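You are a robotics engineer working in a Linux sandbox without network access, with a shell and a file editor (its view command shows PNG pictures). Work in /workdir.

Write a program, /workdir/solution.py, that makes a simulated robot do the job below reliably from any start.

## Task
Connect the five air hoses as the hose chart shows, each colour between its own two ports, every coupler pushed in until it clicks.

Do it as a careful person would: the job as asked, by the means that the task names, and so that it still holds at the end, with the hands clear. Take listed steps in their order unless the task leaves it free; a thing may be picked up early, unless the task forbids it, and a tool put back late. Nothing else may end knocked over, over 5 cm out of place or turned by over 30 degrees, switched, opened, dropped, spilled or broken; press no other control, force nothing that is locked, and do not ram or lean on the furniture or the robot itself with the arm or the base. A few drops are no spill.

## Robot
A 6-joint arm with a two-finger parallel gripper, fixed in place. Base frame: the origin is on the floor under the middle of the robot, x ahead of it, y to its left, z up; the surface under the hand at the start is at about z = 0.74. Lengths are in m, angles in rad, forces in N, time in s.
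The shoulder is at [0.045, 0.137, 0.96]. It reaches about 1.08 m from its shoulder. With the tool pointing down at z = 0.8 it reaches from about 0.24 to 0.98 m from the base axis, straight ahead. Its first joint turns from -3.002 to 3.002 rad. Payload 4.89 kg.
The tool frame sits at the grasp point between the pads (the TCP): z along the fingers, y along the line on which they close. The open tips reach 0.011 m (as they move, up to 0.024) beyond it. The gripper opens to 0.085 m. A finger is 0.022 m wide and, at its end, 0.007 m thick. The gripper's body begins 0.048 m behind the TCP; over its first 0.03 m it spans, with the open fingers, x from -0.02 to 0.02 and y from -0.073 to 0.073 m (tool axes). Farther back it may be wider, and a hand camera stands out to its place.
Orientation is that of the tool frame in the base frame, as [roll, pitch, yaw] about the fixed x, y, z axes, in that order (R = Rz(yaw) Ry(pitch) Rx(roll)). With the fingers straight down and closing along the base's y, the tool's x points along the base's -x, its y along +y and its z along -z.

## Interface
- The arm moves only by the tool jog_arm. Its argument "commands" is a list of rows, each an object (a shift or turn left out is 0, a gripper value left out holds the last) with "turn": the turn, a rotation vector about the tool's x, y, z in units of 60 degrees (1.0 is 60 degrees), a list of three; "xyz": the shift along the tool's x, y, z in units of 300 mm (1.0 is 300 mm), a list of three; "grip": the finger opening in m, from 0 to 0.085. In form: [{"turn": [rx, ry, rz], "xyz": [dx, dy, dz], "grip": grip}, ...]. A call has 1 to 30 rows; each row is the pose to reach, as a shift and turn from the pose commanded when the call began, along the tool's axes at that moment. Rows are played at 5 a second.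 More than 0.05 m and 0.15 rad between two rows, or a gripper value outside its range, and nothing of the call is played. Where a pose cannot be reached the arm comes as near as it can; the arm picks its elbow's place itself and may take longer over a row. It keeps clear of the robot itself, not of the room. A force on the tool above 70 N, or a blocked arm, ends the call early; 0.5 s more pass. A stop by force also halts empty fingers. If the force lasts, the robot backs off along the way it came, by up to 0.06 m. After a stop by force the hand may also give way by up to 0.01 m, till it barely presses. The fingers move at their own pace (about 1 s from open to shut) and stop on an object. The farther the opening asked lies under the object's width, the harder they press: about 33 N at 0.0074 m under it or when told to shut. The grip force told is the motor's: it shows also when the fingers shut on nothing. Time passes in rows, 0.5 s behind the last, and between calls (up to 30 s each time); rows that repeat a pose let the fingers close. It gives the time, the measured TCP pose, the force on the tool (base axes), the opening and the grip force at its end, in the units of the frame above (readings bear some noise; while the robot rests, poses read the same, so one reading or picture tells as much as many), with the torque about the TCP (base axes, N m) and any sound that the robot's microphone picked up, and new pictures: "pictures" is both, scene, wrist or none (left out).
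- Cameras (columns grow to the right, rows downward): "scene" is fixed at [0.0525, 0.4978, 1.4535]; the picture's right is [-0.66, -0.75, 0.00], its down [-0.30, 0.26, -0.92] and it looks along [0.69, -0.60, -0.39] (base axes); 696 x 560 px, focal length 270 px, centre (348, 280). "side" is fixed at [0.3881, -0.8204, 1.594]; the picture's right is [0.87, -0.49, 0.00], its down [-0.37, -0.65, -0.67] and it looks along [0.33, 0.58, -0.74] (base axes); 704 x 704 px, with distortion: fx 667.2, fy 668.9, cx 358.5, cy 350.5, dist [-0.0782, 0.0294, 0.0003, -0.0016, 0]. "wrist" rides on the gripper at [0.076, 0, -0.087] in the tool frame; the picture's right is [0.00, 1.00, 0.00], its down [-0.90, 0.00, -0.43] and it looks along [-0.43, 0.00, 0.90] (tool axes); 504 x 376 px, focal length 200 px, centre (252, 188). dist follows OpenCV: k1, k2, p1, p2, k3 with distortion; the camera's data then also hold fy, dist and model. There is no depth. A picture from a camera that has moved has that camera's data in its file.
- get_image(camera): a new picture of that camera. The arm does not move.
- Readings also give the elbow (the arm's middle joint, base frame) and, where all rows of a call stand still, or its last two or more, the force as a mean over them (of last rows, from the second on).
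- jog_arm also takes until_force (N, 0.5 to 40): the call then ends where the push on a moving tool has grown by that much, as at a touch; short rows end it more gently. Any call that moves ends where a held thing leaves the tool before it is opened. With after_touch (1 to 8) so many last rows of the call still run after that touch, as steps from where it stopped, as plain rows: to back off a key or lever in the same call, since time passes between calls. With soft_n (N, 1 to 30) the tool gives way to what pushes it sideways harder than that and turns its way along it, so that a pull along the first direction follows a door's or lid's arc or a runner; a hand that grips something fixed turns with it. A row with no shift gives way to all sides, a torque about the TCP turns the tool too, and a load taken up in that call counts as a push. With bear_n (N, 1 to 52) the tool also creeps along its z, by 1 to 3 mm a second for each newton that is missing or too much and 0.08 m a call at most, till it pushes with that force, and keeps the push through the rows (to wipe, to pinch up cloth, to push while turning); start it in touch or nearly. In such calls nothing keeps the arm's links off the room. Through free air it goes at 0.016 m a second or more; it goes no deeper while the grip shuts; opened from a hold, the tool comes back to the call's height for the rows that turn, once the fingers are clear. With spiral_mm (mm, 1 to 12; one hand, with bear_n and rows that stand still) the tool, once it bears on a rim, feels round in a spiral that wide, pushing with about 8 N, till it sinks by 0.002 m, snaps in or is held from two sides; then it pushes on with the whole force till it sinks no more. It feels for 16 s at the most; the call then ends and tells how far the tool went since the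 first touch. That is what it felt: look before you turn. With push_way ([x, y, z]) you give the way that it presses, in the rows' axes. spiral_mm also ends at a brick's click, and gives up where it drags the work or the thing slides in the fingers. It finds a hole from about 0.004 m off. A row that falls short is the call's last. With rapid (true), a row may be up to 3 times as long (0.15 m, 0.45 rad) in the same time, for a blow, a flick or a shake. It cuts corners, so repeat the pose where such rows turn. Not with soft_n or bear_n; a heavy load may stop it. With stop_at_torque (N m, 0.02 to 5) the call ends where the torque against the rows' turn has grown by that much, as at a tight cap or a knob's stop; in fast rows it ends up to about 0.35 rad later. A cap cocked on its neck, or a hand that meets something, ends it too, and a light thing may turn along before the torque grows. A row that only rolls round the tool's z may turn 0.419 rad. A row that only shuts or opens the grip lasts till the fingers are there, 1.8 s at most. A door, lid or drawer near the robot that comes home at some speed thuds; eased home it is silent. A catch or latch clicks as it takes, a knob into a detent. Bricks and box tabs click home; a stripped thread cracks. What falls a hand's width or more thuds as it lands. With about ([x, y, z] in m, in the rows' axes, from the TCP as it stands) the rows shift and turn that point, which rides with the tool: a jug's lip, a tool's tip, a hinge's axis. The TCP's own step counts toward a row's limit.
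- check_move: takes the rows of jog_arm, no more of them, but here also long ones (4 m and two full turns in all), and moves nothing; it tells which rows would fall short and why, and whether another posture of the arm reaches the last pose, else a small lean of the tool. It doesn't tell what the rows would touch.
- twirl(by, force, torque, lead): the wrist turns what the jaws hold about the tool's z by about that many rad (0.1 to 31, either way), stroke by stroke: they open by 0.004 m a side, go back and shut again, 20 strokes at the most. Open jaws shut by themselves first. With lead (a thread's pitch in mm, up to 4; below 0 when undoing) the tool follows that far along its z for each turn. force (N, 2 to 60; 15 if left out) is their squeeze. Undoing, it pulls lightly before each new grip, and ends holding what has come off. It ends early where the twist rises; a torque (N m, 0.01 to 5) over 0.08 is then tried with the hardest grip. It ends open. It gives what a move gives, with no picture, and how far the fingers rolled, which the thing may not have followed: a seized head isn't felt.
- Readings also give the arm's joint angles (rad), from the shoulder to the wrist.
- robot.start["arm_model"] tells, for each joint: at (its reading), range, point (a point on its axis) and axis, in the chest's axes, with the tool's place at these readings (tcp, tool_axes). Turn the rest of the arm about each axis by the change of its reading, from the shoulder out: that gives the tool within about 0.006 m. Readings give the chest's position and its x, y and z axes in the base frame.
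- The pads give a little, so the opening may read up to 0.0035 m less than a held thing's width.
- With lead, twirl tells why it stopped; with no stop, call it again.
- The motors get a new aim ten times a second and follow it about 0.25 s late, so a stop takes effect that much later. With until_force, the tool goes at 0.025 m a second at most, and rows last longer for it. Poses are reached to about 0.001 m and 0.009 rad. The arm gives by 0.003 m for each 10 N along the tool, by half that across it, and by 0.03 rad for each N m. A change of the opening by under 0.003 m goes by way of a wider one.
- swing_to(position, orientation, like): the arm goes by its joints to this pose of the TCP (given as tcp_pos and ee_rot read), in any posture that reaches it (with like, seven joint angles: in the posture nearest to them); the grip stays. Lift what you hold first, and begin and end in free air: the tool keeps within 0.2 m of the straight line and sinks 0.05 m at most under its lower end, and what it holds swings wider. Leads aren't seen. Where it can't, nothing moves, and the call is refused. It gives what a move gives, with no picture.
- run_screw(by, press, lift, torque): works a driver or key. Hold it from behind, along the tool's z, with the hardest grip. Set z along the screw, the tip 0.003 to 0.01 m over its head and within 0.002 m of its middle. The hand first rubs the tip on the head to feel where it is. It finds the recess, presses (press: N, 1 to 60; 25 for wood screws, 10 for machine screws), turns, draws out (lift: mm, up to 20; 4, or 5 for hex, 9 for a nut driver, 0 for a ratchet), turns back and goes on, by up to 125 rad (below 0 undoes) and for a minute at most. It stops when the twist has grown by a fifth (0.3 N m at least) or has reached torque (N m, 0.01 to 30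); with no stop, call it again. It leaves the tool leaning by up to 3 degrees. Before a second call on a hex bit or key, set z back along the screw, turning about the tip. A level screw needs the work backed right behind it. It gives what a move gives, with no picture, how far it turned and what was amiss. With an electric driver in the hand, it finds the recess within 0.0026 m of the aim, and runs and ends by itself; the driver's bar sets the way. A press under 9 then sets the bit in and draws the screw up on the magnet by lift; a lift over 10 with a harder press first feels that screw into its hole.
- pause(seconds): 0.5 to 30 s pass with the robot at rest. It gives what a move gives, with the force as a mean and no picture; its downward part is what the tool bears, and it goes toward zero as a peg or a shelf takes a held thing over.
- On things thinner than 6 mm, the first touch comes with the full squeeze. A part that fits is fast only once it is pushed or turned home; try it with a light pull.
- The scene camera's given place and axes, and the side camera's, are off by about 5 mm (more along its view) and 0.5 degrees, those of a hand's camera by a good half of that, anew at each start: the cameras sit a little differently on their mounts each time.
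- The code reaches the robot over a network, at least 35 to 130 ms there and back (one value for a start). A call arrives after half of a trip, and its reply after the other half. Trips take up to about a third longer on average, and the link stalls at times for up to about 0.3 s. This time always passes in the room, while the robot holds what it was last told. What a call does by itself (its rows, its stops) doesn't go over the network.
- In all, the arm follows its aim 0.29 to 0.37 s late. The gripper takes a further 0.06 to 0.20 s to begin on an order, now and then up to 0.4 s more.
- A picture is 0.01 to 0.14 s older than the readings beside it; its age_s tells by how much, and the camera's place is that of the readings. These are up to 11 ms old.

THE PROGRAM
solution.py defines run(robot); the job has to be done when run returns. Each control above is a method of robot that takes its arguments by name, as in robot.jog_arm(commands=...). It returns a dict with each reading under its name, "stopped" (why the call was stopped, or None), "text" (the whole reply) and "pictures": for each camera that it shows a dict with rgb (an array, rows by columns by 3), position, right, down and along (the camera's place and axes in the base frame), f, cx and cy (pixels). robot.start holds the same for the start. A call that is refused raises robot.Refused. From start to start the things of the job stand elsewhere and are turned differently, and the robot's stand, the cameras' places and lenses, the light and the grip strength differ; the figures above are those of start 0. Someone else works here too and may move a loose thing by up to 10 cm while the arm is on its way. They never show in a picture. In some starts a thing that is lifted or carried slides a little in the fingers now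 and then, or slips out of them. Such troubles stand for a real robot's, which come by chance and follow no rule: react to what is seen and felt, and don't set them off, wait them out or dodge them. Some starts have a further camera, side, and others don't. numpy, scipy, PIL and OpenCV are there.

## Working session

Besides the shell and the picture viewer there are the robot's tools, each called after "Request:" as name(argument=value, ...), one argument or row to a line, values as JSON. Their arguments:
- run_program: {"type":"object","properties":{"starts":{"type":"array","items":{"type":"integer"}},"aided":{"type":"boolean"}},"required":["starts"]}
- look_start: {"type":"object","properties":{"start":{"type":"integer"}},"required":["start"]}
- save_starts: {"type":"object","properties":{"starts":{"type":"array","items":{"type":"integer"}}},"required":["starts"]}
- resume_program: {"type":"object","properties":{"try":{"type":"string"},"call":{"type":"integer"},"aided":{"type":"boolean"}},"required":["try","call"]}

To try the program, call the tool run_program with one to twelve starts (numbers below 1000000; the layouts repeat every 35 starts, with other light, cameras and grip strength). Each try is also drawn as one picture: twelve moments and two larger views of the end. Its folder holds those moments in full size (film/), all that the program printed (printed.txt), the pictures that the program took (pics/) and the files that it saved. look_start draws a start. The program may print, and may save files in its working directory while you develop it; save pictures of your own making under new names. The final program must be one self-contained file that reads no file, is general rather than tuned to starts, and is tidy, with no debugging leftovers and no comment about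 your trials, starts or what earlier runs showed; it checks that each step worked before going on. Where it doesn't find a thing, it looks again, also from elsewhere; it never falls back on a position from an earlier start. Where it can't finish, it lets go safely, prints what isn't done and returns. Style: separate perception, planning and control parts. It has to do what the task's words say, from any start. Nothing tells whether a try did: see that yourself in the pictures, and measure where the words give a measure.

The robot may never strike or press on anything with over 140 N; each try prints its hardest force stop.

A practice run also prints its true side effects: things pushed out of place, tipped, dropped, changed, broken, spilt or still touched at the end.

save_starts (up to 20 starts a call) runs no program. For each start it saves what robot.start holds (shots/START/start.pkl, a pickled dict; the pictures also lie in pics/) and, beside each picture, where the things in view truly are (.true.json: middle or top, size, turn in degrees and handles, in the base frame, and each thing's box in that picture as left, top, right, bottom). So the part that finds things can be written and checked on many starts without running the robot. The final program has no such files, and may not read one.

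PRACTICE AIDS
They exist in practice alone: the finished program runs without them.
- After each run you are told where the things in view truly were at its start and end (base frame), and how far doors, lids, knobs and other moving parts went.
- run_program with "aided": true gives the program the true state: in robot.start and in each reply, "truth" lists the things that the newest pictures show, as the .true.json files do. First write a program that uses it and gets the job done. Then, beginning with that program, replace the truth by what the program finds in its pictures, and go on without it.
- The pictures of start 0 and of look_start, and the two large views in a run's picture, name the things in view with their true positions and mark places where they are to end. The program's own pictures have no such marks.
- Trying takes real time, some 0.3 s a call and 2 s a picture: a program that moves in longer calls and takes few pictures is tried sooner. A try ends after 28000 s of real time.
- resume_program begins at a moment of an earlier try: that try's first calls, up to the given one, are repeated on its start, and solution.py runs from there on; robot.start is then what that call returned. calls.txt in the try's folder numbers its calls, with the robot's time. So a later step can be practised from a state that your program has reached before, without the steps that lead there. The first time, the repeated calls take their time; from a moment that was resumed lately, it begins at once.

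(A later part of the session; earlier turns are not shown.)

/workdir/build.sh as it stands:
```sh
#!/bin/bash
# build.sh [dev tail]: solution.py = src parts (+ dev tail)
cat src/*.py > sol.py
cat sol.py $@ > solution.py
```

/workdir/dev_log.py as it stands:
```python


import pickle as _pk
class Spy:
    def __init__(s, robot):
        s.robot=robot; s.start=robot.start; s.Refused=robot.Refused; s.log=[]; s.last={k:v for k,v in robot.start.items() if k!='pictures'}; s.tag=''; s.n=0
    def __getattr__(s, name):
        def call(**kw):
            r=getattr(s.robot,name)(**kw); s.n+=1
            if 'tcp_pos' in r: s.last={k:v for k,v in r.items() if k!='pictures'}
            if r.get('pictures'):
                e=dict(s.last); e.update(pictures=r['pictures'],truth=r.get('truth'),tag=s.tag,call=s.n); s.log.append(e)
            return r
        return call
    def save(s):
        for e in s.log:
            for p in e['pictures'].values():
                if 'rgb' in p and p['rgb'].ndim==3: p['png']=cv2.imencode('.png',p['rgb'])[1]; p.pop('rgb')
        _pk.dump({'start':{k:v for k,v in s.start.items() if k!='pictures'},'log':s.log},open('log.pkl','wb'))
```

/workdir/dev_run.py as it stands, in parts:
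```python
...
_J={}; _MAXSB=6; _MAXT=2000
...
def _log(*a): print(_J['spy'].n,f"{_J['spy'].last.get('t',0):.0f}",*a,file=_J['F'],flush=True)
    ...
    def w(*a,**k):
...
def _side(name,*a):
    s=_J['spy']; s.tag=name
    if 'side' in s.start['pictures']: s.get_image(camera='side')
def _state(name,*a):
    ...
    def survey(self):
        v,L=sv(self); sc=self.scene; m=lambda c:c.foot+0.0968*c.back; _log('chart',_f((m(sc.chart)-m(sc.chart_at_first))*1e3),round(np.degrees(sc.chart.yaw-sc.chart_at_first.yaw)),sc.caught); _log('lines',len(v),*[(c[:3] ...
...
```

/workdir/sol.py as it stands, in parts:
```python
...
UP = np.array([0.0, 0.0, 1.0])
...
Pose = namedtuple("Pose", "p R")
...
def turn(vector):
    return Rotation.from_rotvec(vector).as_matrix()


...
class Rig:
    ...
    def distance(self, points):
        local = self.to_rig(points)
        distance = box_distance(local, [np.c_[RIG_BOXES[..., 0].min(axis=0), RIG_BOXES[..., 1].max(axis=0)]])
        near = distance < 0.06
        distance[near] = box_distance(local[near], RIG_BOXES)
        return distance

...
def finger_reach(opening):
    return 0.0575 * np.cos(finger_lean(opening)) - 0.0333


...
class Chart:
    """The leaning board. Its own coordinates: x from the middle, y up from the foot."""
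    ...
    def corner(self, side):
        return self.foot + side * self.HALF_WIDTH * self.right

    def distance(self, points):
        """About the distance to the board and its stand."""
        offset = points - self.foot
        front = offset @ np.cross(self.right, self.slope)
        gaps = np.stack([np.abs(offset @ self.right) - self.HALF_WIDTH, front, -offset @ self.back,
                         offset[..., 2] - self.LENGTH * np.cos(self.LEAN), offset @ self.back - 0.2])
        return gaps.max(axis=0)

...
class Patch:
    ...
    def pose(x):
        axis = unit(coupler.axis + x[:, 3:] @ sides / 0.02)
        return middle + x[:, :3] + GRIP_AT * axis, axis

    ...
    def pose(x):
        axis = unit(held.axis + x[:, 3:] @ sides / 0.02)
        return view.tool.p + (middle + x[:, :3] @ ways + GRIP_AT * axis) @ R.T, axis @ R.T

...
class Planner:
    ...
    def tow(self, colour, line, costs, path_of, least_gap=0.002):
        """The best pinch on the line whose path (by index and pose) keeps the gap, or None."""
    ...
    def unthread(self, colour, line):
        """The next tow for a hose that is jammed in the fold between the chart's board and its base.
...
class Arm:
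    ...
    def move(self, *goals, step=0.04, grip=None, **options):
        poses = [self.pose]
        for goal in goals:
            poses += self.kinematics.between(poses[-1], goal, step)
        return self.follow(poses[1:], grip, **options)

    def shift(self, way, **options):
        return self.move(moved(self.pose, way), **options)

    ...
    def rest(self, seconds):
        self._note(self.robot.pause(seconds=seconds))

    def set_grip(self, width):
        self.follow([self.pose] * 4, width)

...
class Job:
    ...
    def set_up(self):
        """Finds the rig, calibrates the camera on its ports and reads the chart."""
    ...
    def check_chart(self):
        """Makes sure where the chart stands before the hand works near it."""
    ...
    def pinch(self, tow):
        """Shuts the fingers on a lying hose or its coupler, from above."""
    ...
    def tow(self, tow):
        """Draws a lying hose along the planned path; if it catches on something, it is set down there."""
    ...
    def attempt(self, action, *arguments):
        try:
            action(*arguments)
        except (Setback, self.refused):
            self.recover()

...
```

View /workdir/v/a.png

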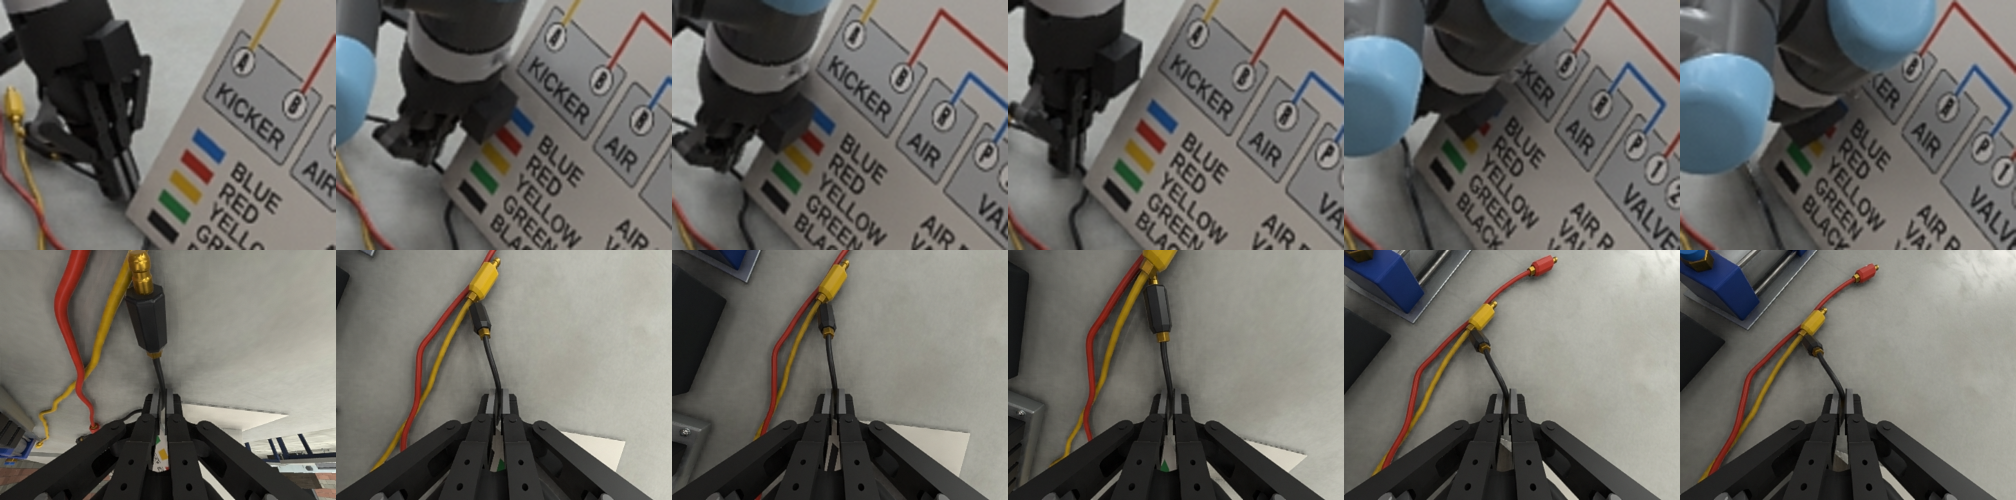

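```bash
cd /workdir; cat > dev_e10.py <<'EOF'
def patch():
    def exp(job):
        job.set_up(); sc=job.scene; arm=job.arm; spy=_J['spy']; _,lines=job.survey(); ch=sc.chart; P=job.planner
        col=list(sc.caught)[0]; L=lines[col]
        side=np.sign((L[ch.distance(L).argmin()]-ch.foot)@ch.right); out0=side*ch.right; corner=ch.corner(side).copy(); corner[2]=sc.rig.table
        A=np.array([out0,ch.back,UP])
        def note(tag):
            spy.tag=tag; arm.rest(0.5); tq=A@spy.last['wrist_torque']; t=[]
            for cam in ('side','wrist','scene'):
                if cam in spy.start['pictures'] and not t: t=[t for t in spy.get_image(camera=cam)['truth'] if 'chart' in t['name']]
            tip=arm.pose.p+arm.pose.R[:,2]*finger_reach(arm.opening); cn=rel=None
            if t:
                c=Chart(np.zeros(3),np.radians(t[0]['yaw'])); o=c.right*side; cn=np.r_[t[0]['centre'][:2],sc.rig.table]-0.0968*c.back+0.21*o
                rel=((tip-cn)@np.array([o,c.back,UP]).T*1e3).round(); cn=((cn-corner)@A.T*1e3).round()[:2]
            _log('X',tag,'rel',rel,'cn',cn,t and (t[0]['yaw'],t[0]['tilt']),'F',(arm.force@A.T).round(1),'T',tq.round(2),arm.opening,str(arm.stopped or '')[:20])
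        def line():
            c=sc.chart; l=max(lines[col],lines[col][::-1],key=lambda w:w[0]@out0); xy=(l-c.corner(side))@np.array([side*c.right,c.back]).T
            _log('X line',(xy[:np.argmax(xy[:,0]<-0.07)][::4]*1e3).round().astype(int).tolist()); return l,xy[:,0],xy[:,1]
        l,x,y=line()
        T=P.unthread(col,l); job.attempt(job.tow,T); job.check_chart(); _,lines=job.survey(); l,x,y=line()
        for rnd,(Y,top) in enumerate(((0.018,0.6),(0.018,0.75),(0.008,0.75))):
            c=sc.chart; out=side*c.right; sc.tried[col]=[]
            def lever(index,pose):
                tips=pose.p+finger_reach(0.005)*pose.R[:,2]; start=np.r_[tips[:2],sc.rig.table]+(Y-y[index])*c.back; x0=(tips-c.corner(side))@out
                for roll in (0,0.05,0.1,0.15,0.2):
                    path=[]
                    for tilt in np.arange(0.15,top+0.01,0.15):
                        R=turn(tilt*np.cross(out,UP))@turn(roll*np.cross(c.back,UP))@np.array([out,np.cross(-UP,out),-UP]).T
                        path.append(Pose(start+max(0.1*np.sin(tilt)+0.01-x0,0)*out+(0.004+0.012*tilt)*UP-finger_reach(0.005)*R[:,2],R))
                    if pose.R[:,0]@out>0 and min(map(arm.kinematics.slack,path))>-0.005: _log('X roll',roll,round(x0,3)); return path
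            old=arm.kinematics.reaches
            T=P.tow(col,l,np.where((x>0.015)&(x<0.045),40*x,np.inf),lever,-np.inf)
            if not T: _log('X no plan'); break
            job.pinch(T); note('pinched')
            for k,p in enumerate(T.path): arm.move(p,step=0.02,until_force=12); note(f'p{k}')
            arm.set_grip(0.016); note('open'); arm.shift(0.02*out+0.05*UP,step=0.02)
            job.check_chart(); _,lines=job.survey(); l,x,y=line()
            if not sc.caught: break
    Job.run=exp
EOF
./build.sh dev_log.py dev_run.py dev_e10.py; python -c "import solution"
```

```text
(no output)
```

Request:
run_program(
  starts=[145,155],
  aided=true,
)

```text
start 145: the program ran to its end; ended at 310 s after 220 calls; force stops 0; side effects: none; picture: runs/025_start145/film.png
truly, at the start (base frame, m): blue hose middle [0.626, -0.177, 0.744]; blue coupler middle [0.597, -0.026, 0.747], turned -169.0 degrees; blue coupler middle [0.654, -0.328, 0.747], turned -169.0 degrees; red hose middle [0.821, -0.088, 0.745]; red coupler middle [0.854, 0.117, 0.747], turned 165.0 degrees; red coupler middle [0.785, -0.294, 0.748], turned -101.0 degrees; yellow hose middle [0.803, -0.155, 0.743]; yellow coupler middle [0.809, 0.138, 0.747], turned 175.0 degrees; yellow coupler middle [0.795, -0.449, 0.747], turned 174.0 degrees; green hose middle [0.6, -0.357, 0.744]; green coupler middle [0.549, -0.181, 0.747], turned -164.0 degrees; green coupler middle [0.65, -0.534, 0.747], turned -164.0 degrees; black hose middle [0.932, -0.187, 0.746]; black coupler middle [0.885, 0.005, 0.747], turned 178.0 degrees; black coupler middle [0.992, -0.374, 0.748], turned -76.0 degrees
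truly, at the end (base frame, m): blue hose middle [0.626, -0.177, 0.744]; blue coupler middle [0.597, -0.026, 0.747], turned -169.0 degrees; blue coupler middle [0.654, -0.328, 0.747], turned -169.0 degrees; red hose middle [0.81, -0.087, 0.745]; red coupler middle [0.812, 0.121, 0.747], turned 173.0 degrees; red coupler middle [0.785, -0.294, 0.748], turned -102.0 degrees; yellow hose middle [0.802, -0.155, 0.743]; yellow coupler middle [0.796, 0.138, 0.747], turned 176.0 degrees; yellow coupler middle [0.795, -0.449, 0.747], turned 172.0 degrees; green hose middle [0.6, -0.357, 0.744]; green coupler middle [0.549, -0.181, 0.747], turned -164.0 degrees; green coupler middle [0.65, -0.534, 0.747], turned -164.0 degrees; black hose middle [0.92, -0.312, 0.744]; black coupler middle [0.847, -0.131, 0.747], turned -161.0 degrees; black coupler middle [0.933, -0.497, 0.747], turned -12.0 degrees

start 155: the program ran to its end; ended at 230 s after 169 calls; force stops 0; side effects: none; picture: runs/025_start155/film.png
truly, at the start (base frame, m): blue hose middle [0.593, -0.229, 0.744]; blue coupler middle [0.618, -0.078, 0.747], turned 171.0 degrees; blue coupler middle [0.566, -0.381, 0.747], turned 171.0 degrees; red hose middle [0.849, -0.133, 0.745]; red coupler middle [0.867, 0.073, 0.747], turned 160.0 degrees; red coupler middle [0.868, -0.339, 0.747], turned -159.0 degrees; yellow hose middle [0.808, -0.328, 0.743]; yellow coupler middle [0.895, -0.049, 0.747], turned 152.0 degrees; yellow coupler middle [0.747, -0.614, 0.747], turned 164.0 degrees; green hose middle [0.635, -0.415, 0.744]; green coupler middle [0.624, -0.232, 0.747], turned -177.0 degrees; green coupler middle [0.643, -0.598, 0.747], turned -177.0 degrees; black hose middle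 [0.899, -0.281, 0.746]; black coupler middle [0.945, -0.089, 0.747], turned -12.0 degrees; black coupler middle [0.846, -0.472, 0.747], turned 165.0 degrees
truly, at the end (base frame, m): blue hose middle [0.593, -0.229, 0.744]; blue coupler middle [0.618, -0.078, 0.747], turned 171.0 degrees; blue coupler middle [0.566, -0.381, 0.747], turned 171.0 degrees; red hose middle [0.848, -0.131, 0.745]; red coupler middle [0.867, 0.075, 0.747], turned 162.0 degrees; red coupler middle [0.865, -0.337, 0.747], turned -66.0 degrees; yellow hose middle [0.806, -0.328, 0.743]; yellow coupler middle [0.863, -0.041, 0.747], turned 168.0 degrees; yellow coupler middle [0.747, -0.615, 0.747], turned 164.0 degrees; green hose middle [0.635, -0.415, 0.744]; green coupler middle [0.624, -0.232, 0.747], turned -177.0 degrees; green coupler middle [0.643, -0.598, 0.747], turned -177.0 degrees; black hose middle [0.905, -0.185, 0.745]; black coupler middle [0.932, 0.008, 0.748], turned -9.0 degrees; black coupler middle [0.874, -0.38, 0.747], turned 175.0 degrees; hose chart middle [0.995, -0.386, 0.873], turned -95.0 degrees
```

```bash
cd /workdir; for s in 145 155; do echo == $s; grep -E " X |SETBACK|Error" runs/025_start$s/log.txt | cut -d' ' -f1,4- | cut -c1-150; done
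```

```text
== 145
39 line [[103, 113], [86, 104], [70, 93], [53, 84], [36, 74], [17, 65], [0, 56], [-15, 44], [-27, 28], [-39, 12], [-51, -4], [-69, -13]]
72 line [[124, 8], [104, 10], [85, 15], [65, 17], [45, 19], [26, 22], [7, 19], [-10, 9], [-28, 1], [-46, -7], [-64, -17]]
72 roll 0.05 0.026
82 pinched rel [24. 20.  2.] cn [11.  8.] (-104.0, 0) F [ 0.   0.1 -0.1] T [-0.02 -0.04  0.03] 0.0041 
85 p0 rel [26. 17.  5.] cn [9. 7.] (-104.0, 0) F [ 0.8  0.1 -0.1] T [0.01 0.02 0.01] 0.0041 
88 p1 rel [33. 16.  8.] cn [16.  8.] (-103.0, 0) F [ 0.7  0.4 -0.1] T [-0.08  0.35 -0.16] 0.0041 
91 p2 rel [41.  6. 11.] cn [24. 12.] (-94.0, 0) F [0.9 0.1 3.2] T [ 0.15  0.6  -0.15] 0.0041 
94 p3 rel [47. -6. 12.] cn [29. 16.] (-88.0, 0) F [ 1.2 -0.6  6.3] T [ 0.27  1.23 -0.45] 0.0041 
97 open rel [49. -7. 10.] cn [27. 17.] (-88.0, 0) F [ 1.3 -0.1  1.1] T [ 0.06  0.17 -0.1 ] 0.0162 
119 line [[144, -29], [127, -21], [108, -15], [90, -8], [71, -2], [52, 4], [32, 9], [13, 11], [-6, 6], [-23, -5], [-41, -12], [-60, -18]]
119 roll 0.05 0.033
129 pinched rel [32.  8.  4.] cn [27. 17.] (-88.0, 0) F [-0.2 -0.8  1.2] T [-0.02  0.    0.  ] 0.0039 
132 p0 rel [30. 10.  6.] cn [29. 22.] (-87.0, 0) F [-0.   0.  -0.6] T [-0.02  0.02  0.  ] 0.0039 
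135 p1 rel [34.  8.  8.] cn [30. 23.] (-84.0, 0) F [-0.1  0.5  0.6] T [-0.12  0.69 -0.34] 0.0039 
138 p2 rel [41.  5.  9.] cn [40. 24.] (-76.0, 0) F [-0.   0.6  1.4] T [-0.03  0.12 -0.02] 0.0039 
141 p3 rel [53. -1. 11.] cn [39. 24.] (-74.0, 0) F [ 0.5 -0.   0.2] T [-0.02  0.07 -0.02] 0.0039 
144 p4 rel [65. -6. 13.] cn [38. 25.] (-74.0, 0) F [ 1.3 -0.8  1.9] T [-0.04  0.23  0.07] 0.0039 
147 open rel [ 64. -11.  12.] cn [36. 29.] (-73.0, 0) F [ 1.6 -0.4  2. ] T [0.01 0.25 0.04] 0.0161 
169 line [[170, -60], [151, -54], [133, -46], [115, -38], [97, -29], [81, -17], [64, -7], [45, -1], [25, 1], [6, -5], [-13, -8], [-33, -12], [-52, -18
169 roll 0.1 0.046
179 pinched rel [46. -5.  4.] cn [36. 29.] (-73.0, 0) F [ 0.8 -0.4  1.2] T [-0.05 -0.02  0.  ] 0.0037 
182 p0 rel [44.  4.  5.] cn [36. 29.] (-73.0, 0) F [-0.2 -0.2  0.3] T [ 0.    0.02 -0.03] 0.0037 
185 p1 rel [45.  4.  8.] cn [36. 29.] (-73.0, 0) F [-0.1  0.1 -0.2] T [-0.02  0.    0.02] 0.0037 
188 p2 rel [53.  3.  9.] cn [36. 29.] (-73.0, 0) F [0.6 0.2 0.2] T [-0.03  0.06 -0.08] 0.0037 
191 p3 rel [66.  4. 12.] cn [36. 29.] (-73.0, 0) F [-0.1  0.1  0. ] T [-0.02  0.01 -0.01] 0.0037 
194 p4 rel [77.  3. 13.] cn [36. 29.] (-73.0, 0) F [-0.1 -0.1  0.1] T [-0.03  0.01 -0.01] 0.0037 
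197 open rel [77.  3. 12.] cn [36. 29.] (-73.0, 0) F [-0.2 -0.   0.1] T [ 0.02 -0.    0.  ] 0.0161 
219 line [[197, -61], [181, -48], [163, -43], [145, -33], [128, -23], [113, -11], [96, 0], [76, 5], [57, 6], [38, 1], [18, -5], [-1, -10], [-20, -17],
== 155
39 line [[104, 70], [87, 60], [69, 54], [51, 46], [32, 39], [13, 33], [-5, 26], [-19, 13], [-32, -2], [-48, -14], [-66, -22]]
71 line [[111, -11], [92, -6], [73, -1], [54, 4], [35, 10], [15, 14], [-4, 15], [-21, 4], [-38, -6], [-55, -16]]
71 roll 0.1 0.025
81 pinched rel [26. 11.  0.] cn [9. 1.] (-75.0, 0) F [-0.4 -0.2  0. ] T [0.04 0.   0.01] 0.0034 
84 p0 rel [26. 15.  6.] cn [10.  5.] (-76.0, 0) F [ 0.8 -0.1 -0.1] T [ 0.05 -0.09  0.01] 0.0034 
87 p1 rel [36. 12.  9.] cn [13.  6.] (-80.0, 0) F [-0.   0.2  1.1] T [-0.02 -0.36  0.16] 0.0034 
90 p2 rel [46. 10.  9.] cn [18.  5.] (-82.0, 0) F [0.9 0.8 0. ] T [ 0.12 -0.42  0.22] 0.0034 
93 p3 rel [52.  2. 11.] cn [25.  8.] (-88.0, 0) F [0.2 0.3 2.4] T [-0.01 -0.42  0.21] 0.0034 
96 open rel [55.  2. 11.] cn [23.  7.] (-88.0, 0) F [ 0.8  0.7 -0.1] T [ 0.02 -0.1   0.04] 0.0156 
118 line [[140, 14], [120, 14], [101, 10], [81, 9], [61, 10], [42, 11], [22, 13], [3, 9], [-13, -4], [-30, -13], [-49, -18], [-68, -24]]
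118 roll 0.05 0.022
128 pinched rel [23. 12. -0.] cn [23.  8.] (-88.0, 0) F [-0.1  1.   2.6] T [-0.06 -0.02  0.01] 0.0035 
131 p0 rel [24.  9.  5.] cn [23. 18.] (-90.0, 0) F [ 0.6  0.6 -0.6] T [ 0.18 -0.18  0.15] 0.0035 
134 p1 rel [33.  7.  9.] cn [28. 18.] (-95.0, 0) F [0.7 1.  0.5] T [ 0.1  -0.62  0.4 ] 0.0035 
137 p2 rel [49.  5.  9.] cn [27. 18.] (-95.0, 0) F [ 0.  -0.1  0.5] T [-0.01 -0.02 -0.01] 0.0035 
140 p3 rel [62.  2. 12.] cn [27. 18.] (-95.0, 0) F [0.2 0.3 0.9] T [ 0.04 -0.01 -0.03] 0.0035 
143 p4 rel [74.  2. 13.] cn [27. 18.] (-95.0, 0) F [-0.3 -0.   1. ] T [-0.   -0.02 -0.04] 0.0035 
146 open rel [74.  2. 13.] cn [27. 18.] (-95.0, 0) F [-0.   0.5 -0.2] T [-0.02  0.   -0.03] 0.0154 
168 line [[188, -2], [169, -6], [149, -4], [130, -3], [110, -2], [90, 2], [71, 6], [51, 8], [33, 1], [15, -7], [-5, -9], [-24, -14], [-43, -19], [-63,
```

```bash
cd /workdir && ls && wc -l src/*.py && cat build.sh
```

```text
boxes.py
build.sh
clouds.pkl
cr.py
ct.py
d1.py
d2.py
d3.py
dev_e1.py
dev_e10.py
dev_e2.py
dev_e3.py
dev_e4.py
dev_e5.py
dev_e6.py
dev_e7.py
dev_e8.py
dev_e9.py
dev_log.py
dev_run.py
dev_survey.py
dev_x1.py
dev_x2.py
dl.py
ed.py
ev.py
exp_lib.py
inks
lay.pkl
lay.py
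lines.pkl
lines2.pkl
mo.py
mont.py
paths.pkl
pics
runs
sh.py
shots
show.py
sl.py
sol.py
solution.py
src
src_old
start0
surv.pkl
t.py
t10.py
t11.py
t12.py
t13.py
t14.py
t15.py
t16.py
t17.py
t18.py
t19.py
t2.py
t20.py
t21.py
t22.py
t23.py
t24.py
t25.py
t26.py
t27.py
t28.py
t29.py
t3.py
t30.py
t31.py
t32.py
t33.py
t4.py
t5.py
t6.py
t7.py
t8.py
t9.py
t_chart.py
t_find.py
t_rig.py
tr.py
v
xl.sh
  139 src/10_head.py
   26 src/15_hand.py
  183 src/20_view.py
   87 src/25_chart.py
   84 src/28_trace.py
  235 src/30_hose.py
   84 src/50_kin.py
   69 src/53_scene.py
  442 src/55_plan.py
   92 src/70_arm.py
  409 src/80_job.py
 1850 total
#!/bin/bash
# build.sh [dev tail]: solution.py = src parts (+ dev tail)
cat src/*.py > sol.py
cat sol.py $@ > solution.py
```

```bash
cd /workdir && cat src/10_head.py src/15_hand.py src/53_scene.py
```

```text
"""Connect five air hoses to the ports that the hose chart names.

A coupler is gripped at a slant, so that the hand can stand it upright and push it into its
port from the side of the row. Everything is located with the wrist camera.
"""
from collections import Counter, namedtuple
from functools import cached_property, lru_cache
from itertools import product
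from operator import attrgetter

import cv2
import numpy as np
from scipy import ndimage
from scipy.optimize import least_squares, minimize
from scipy.sparse import csgraph
from scipy.spatial import cKDTree
from scipy.spatial.transform import Rotation

# ======================================================================================
# The parts (lengths in m)
# ======================================================================================

COLOURS = ("blue", "red", "yellow", "green", "black")
PORT_NAMES = ("KICKER A", "KICKER B", "AIR R", "VALVE P", "VALVE 1", "VALVE 2", "VALVE 3",
              "VALVE 4", "LIFT A", "LIFT B")
HOSE_LENGTH = {"blue": 0.26, "red": 0.37, "yellow": 0.54, "green": 0.32, "black": 0.35}
HOSE_RADIUS = 0.0025
NOMINAL_TABLE = 0.74

# The rig's own frame: u along the row from port KICKER A, v across it to the chart, w up.
PORT_HEIGHT = 0.0564
PORTS = np.array([(u, -0.0009 * (u == 0.220), PORT_HEIGHT) for u in
                  (0.0, 0.110, 0.220, 0.288, 0.324, 0.360, 0.396, 0.432, 0.505, 0.615)])
TABLE_TOP = np.array([(-0.36, 1.01), (-0.255, 0.51), (-0.01, 0.0)])
ROW = np.array([(-0.014, 0.629), (-0.028, 0.015), (0.0, 0.048)])
KNOB_TOP = np.array([0.171, -0.001, 0.072])
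RIG_BOXES = 1e-3 * np.array([
    (-14, 124, -28, 15, 0, 48), (-18, 128, -39, 27, 0, 4), (-48, -14, -14, 2, 17, 35),
    (25, 85, -37, -28, 0, 20), (491, 629, -28, 15, 0, 48), (487, 633, -39, 27, 0, 4),
    (629, 663, -14, 2, 17, 35), (530, 590, -37, -28, 0, 20), (145, 238, -30, 15, 0, 48),
    (155, 187, -17, 15, 48, 73), (154, 188, -42, -30, 8, 42), (271, 449, -32, 15, 0, 48),
    (273, 447, 15, 42, 0, 44), (261, 459, -34, 42, 0, 15),
] + [(u - 7, u + 7, -7, 7, 48, 56) for u in 1e3 * PORTS[:, 0]]).reshape(-1, 3, 2)

# A coupler, measured back from the tip of its nipple.
NIPPLE_END, BODY_FLAT_END, BODY_END, NUT_END = 0.011, 0.0355, 0.039, 0.0445
NIPPLE_RADIUS, BODY_RADIUS, NUT_RADIUS = 0.0033, 0.0075, 0.0043
GRIP_AT = 0.025
SEATED_DEPTH = 0.011

UP = np.array([0.0, 0.0, 1.0])
FINGERS_DOWN = np.diag([-1.0, 1.0, -1.0])

Pose = namedtuple("Pose", "p R")
Coupler = namedtuple("Coupler", "colour tip axis score")


def unit(v):
    return v / (np.linalg.norm(v, axis=-1, keepdims=True) + 1e-12)


def turn(vector):
    return Rotation.from_rotvec(vector).as_matrix()


def turn_vector(matrix):
    return Rotation.from_matrix(matrix).as_rotvec()


def across(axis, hint=UP):
    """The unit vector at right angles to the axis that is nearest to the hint."""
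    side = hint - axis * (axis @ hint)
    return unit(side if np.linalg.norm(side) > 1e-3 else np.cross(axis, [0.0, 1.0, 0.1]))


def behind_tip(coupler, distance):
    return coupler.tip - np.multiply.outer(distance, coupler.axis)


def apart(one, other):
    return np.linalg.norm(behind_tip(one, GRIP_AT) - behind_tip(other, GRIP_AT))


def in_tool(pose, coupler):
    return coupler._replace(tip=pose.R.T @ (coupler.tip - pose.p), axis=pose.R.T @ coupler.axis)


def in_base(pose, held):
    return held._replace(tip=pose.p + pose.R @ held.tip, axis=pose.R @ held.axis)


def moved(pose, way):
    return Pose(pose.p + way, pose.R)


def box_distance(points, boxes):
    """Signed distance from points to the nearest of some axis-aligned boxes."""
    nearest = np.full(points.shape[:-1], np.inf)
    for box in boxes:
        gap = np.maximum(box[:, 0] - points, points - box[:, 1])
        outside = np.linalg.norm(np.maximum(gap, 0), axis=-1)
        nearest = np.minimum(nearest, outside + np.minimum(gap.max(axis=-1), 0))
    return nearest


class Rig:
    """Where the row of cylinders and valves stands."""

    def __init__(self, origin, yaw):
        self.origin, self.yaw = np.array(origin, float), yaw
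        self.axes = turn(UP * yaw)
        self.along, self.back = self.axes[:, 0], self.axes[:, 1]
        self.table = self.origin[2]
        self.ports = self.to_base(PORTS)

    def to_base(self, points):
        return self.origin + np.asarray(points) @ self.axes.T

    def to_rig(self, points):
        return (points - self.origin) @ self.axes

    def distance(self, points):
        local = self.to_rig(points)
        distance = box_distance(local, [np.c_[RIG_BOXES[..., 0].min(axis=0), RIG_BOXES[..., 1].max(axis=0)]])
        near = distance < 0.06
        distance[near] = box_distance(local[near], RIG_BOXES)
        return distance

    def first_hit(self, eye, rays, boxes=RIG_BOXES):
        """How many of its lengths each ray runs before it meets the rig."""
        start, rays = self.to_rig(eye), (rays @ self.axes + 1e-9).astype(np.float32)
        nearest = np.full(rays.shape[:-1], np.inf, np.float32)
        for box in boxes:
            a, b = (box[:, 0] - start).astype(np.float32) / rays, (box[:, 1] - start).astype(np.float32) / rays
            enter, leave = np.minimum(a, b).max(axis=-1), np.maximum(a, b).min(axis=-1)
            nearest = np.where((enter < leave) & (enter > 0), np.minimum(nearest, enter), nearest)
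        return nearest


def finger_lean(opening):
    return np.arcsin((opening / 2 - 0.0057) / 0.0575)


def finger_reach(opening):
    return 0.0575 * np.cos(finger_lean(opening)) - 0.0333


@lru_cache(None)
def hand_balls(opening):
    """The gripper and its camera as balls (x, y, z, radius) in the tool frame."""
    half, tip, fold = opening / 2, finger_reach(opening), 0.7 - finger_lean(opening)
    knuckle, heel = (half + 0.0075, tip - 0.0445), (half + 0.0275, tip - 0.049)
    elbow = (0.0326 + 0.0317 * np.cos(fold - 0.117), -0.0835 + 0.0317 * np.sin(fold - 0.117))
    finger = [(x, y, tip - z, 0) for x in (-0.011, -0.004, 0.004, 0.011) for y in (half, half + 0.0077)
              for z in (0, 0.005, 0.011, 0.018, 0.027, 0.037)]
    for start, end, width in (((half + 0.007, tip - 0.024), heel, 0.005), (heel, elbow, 0.0075),
                              (knuckle, (0.0132, -0.0775), 0.0135), (elbow, (0.0306, -0.0835), 0.006)):
        finger += [(x, y, z, 0.006) for y, z in np.linspace(start, end, 6) for x in (-width, width)]
    body = [(x, y, -0.078, 0.02) for x in (-0.012, 0.012) for y in (-0.018, 0, 0.018)]
    body += [(0, 0, -z, 0.04) for z in (0.11, 0.14, 0.17, 0.2)]
    body += [(0.081, 0, -0.098, 0.018), (0.062, 0, -0.108, 0.008), (0.047, 0, -0.117, 0.008),
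             (-0.043, 0, -0.09, 0.02), (-0.043, 0, -0.112, 0.02)]
    return np.concatenate([finger, np.array(finger) * [1, -1, 1, 1], body])


class Scene:
    """What is known of the table: the solid things, the hoses and which ports are taken."""

    def __init__(self, rig, chart, wiring):
        self.rig, self.chart, self.chart_at_first, self.wiring = rig, chart, chart, wiring
        self.seated, self.clouds = set(), {colour: np.zeros((0, 3)) for colour in COLOURS}
        self.tried, self.caught = {colour: [] for colour in COLOURS}, set()

    def times_tried(self, colour, place):
        """How often the hose has been gripped or laid down at that place before."""
        return sum(np.linalg.norm(place - other) < 0.02 for other in self.tried[colour])

    def ends_in(self, colour):
        return [port for port in self.wiring[colour] if port in self.seated]

    def ends_out(self, colour):
        return [port for port in self.wiring[colour] if port not in self.seated]

    def seated_coupler(self, colour, port, lift=0.0):
        return Coupler(colour, self.rig.ports[port] + (lift - SEATED_DEPTH) * UP, -UP, 1.0)

    def nut(self, port):
        return self.rig.ports[port] + (NUT_END - SEATED_DEPTH) * UP

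    def is_behind_row(self, points):
        return np.median(self.rig.to_rig(points)[..., 1]) > -0.02

    def is_far_in(self, points):
        """Whether the points lie behind the row, with none out past its end."""
        return self.is_behind_row(points) and self.rig.to_rig(points)[..., 0].min() > -0.12

    def note_line(self, colour, line, points):
        """A hose that runs in under a corner of the chart counts as caught until it is seen clear of it."""
        self.clouds[colour] = np.r_[points, line]
        if self.chart.distance(line).min() > 0.008:
            self.caught.discard(colour)
        elif ((line - self.chart.foot) @ self.chart.back).max() > 0.012:
            self.caught.add(colour)

    def distance(self, points):
        """The distance to the nearest solid thing."""
        posts = [PORTS[port][:, None] + [[-0.008, 0.008], [-0.008, 0.008], [0, 0.033]] for port in self.seated]
        return np.min([self.rig.distance(points), self.chart.distance(points),
                       box_distance(self.rig.to_rig(points), posts)], axis=0)

    def wall_distance(self, points):
        """The distance to the room that hoses rising from their ports may take up."""
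        walls = [PORTS[port][:, None] + [[-0.015, 0.015], [-0.015, 0.015], [0, 0.08]] for port in self.seated]
        for colour in COLOURS:
            if not self.ends_out(colour):
                (first, last), length = PORTS[list(self.wiring[colour]), 0], HOSE_LENGTH[colour]
                rise = np.sqrt(max(2 * (length / np.pi) ** 2 - (last - first) ** 2 / 4, 0))
                sway = 0.015 + 0.7 * max(length - 0.4, 0)
                walls.append(np.array([(first - 0.025, last + 0.025), (-sway, sway + 0.06), (0.06, 0.115 + rise)]))
        return np.minimum(box_distance(self.rig.to_rig(points), walls), 1.0)

    def half_arch(self, port, spot):
        """About where a hose runs from its seated end down to a spot on the table."""
        share = np.linspace(0, 1, 80)[:, None]
        rise = 0.07 * np.sin(np.pi * share) * (1 - share / 2)
        return self.nut(port) + (spot - self.nut(port)) * share ** 1.5 + rise * UP

    def hoses(self, without=None):
        """A search tree of the points of all unfinished hoses but one."""
        parts = [self.clouds[colour] for colour in COLOURS if colour != without and self.ends_out(colour)]
        points = np.concatenate([np.full((1, 3), 9.0)] + parts)
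        return cKDTree(points[self.rig.distance(points) > 0.008])
```

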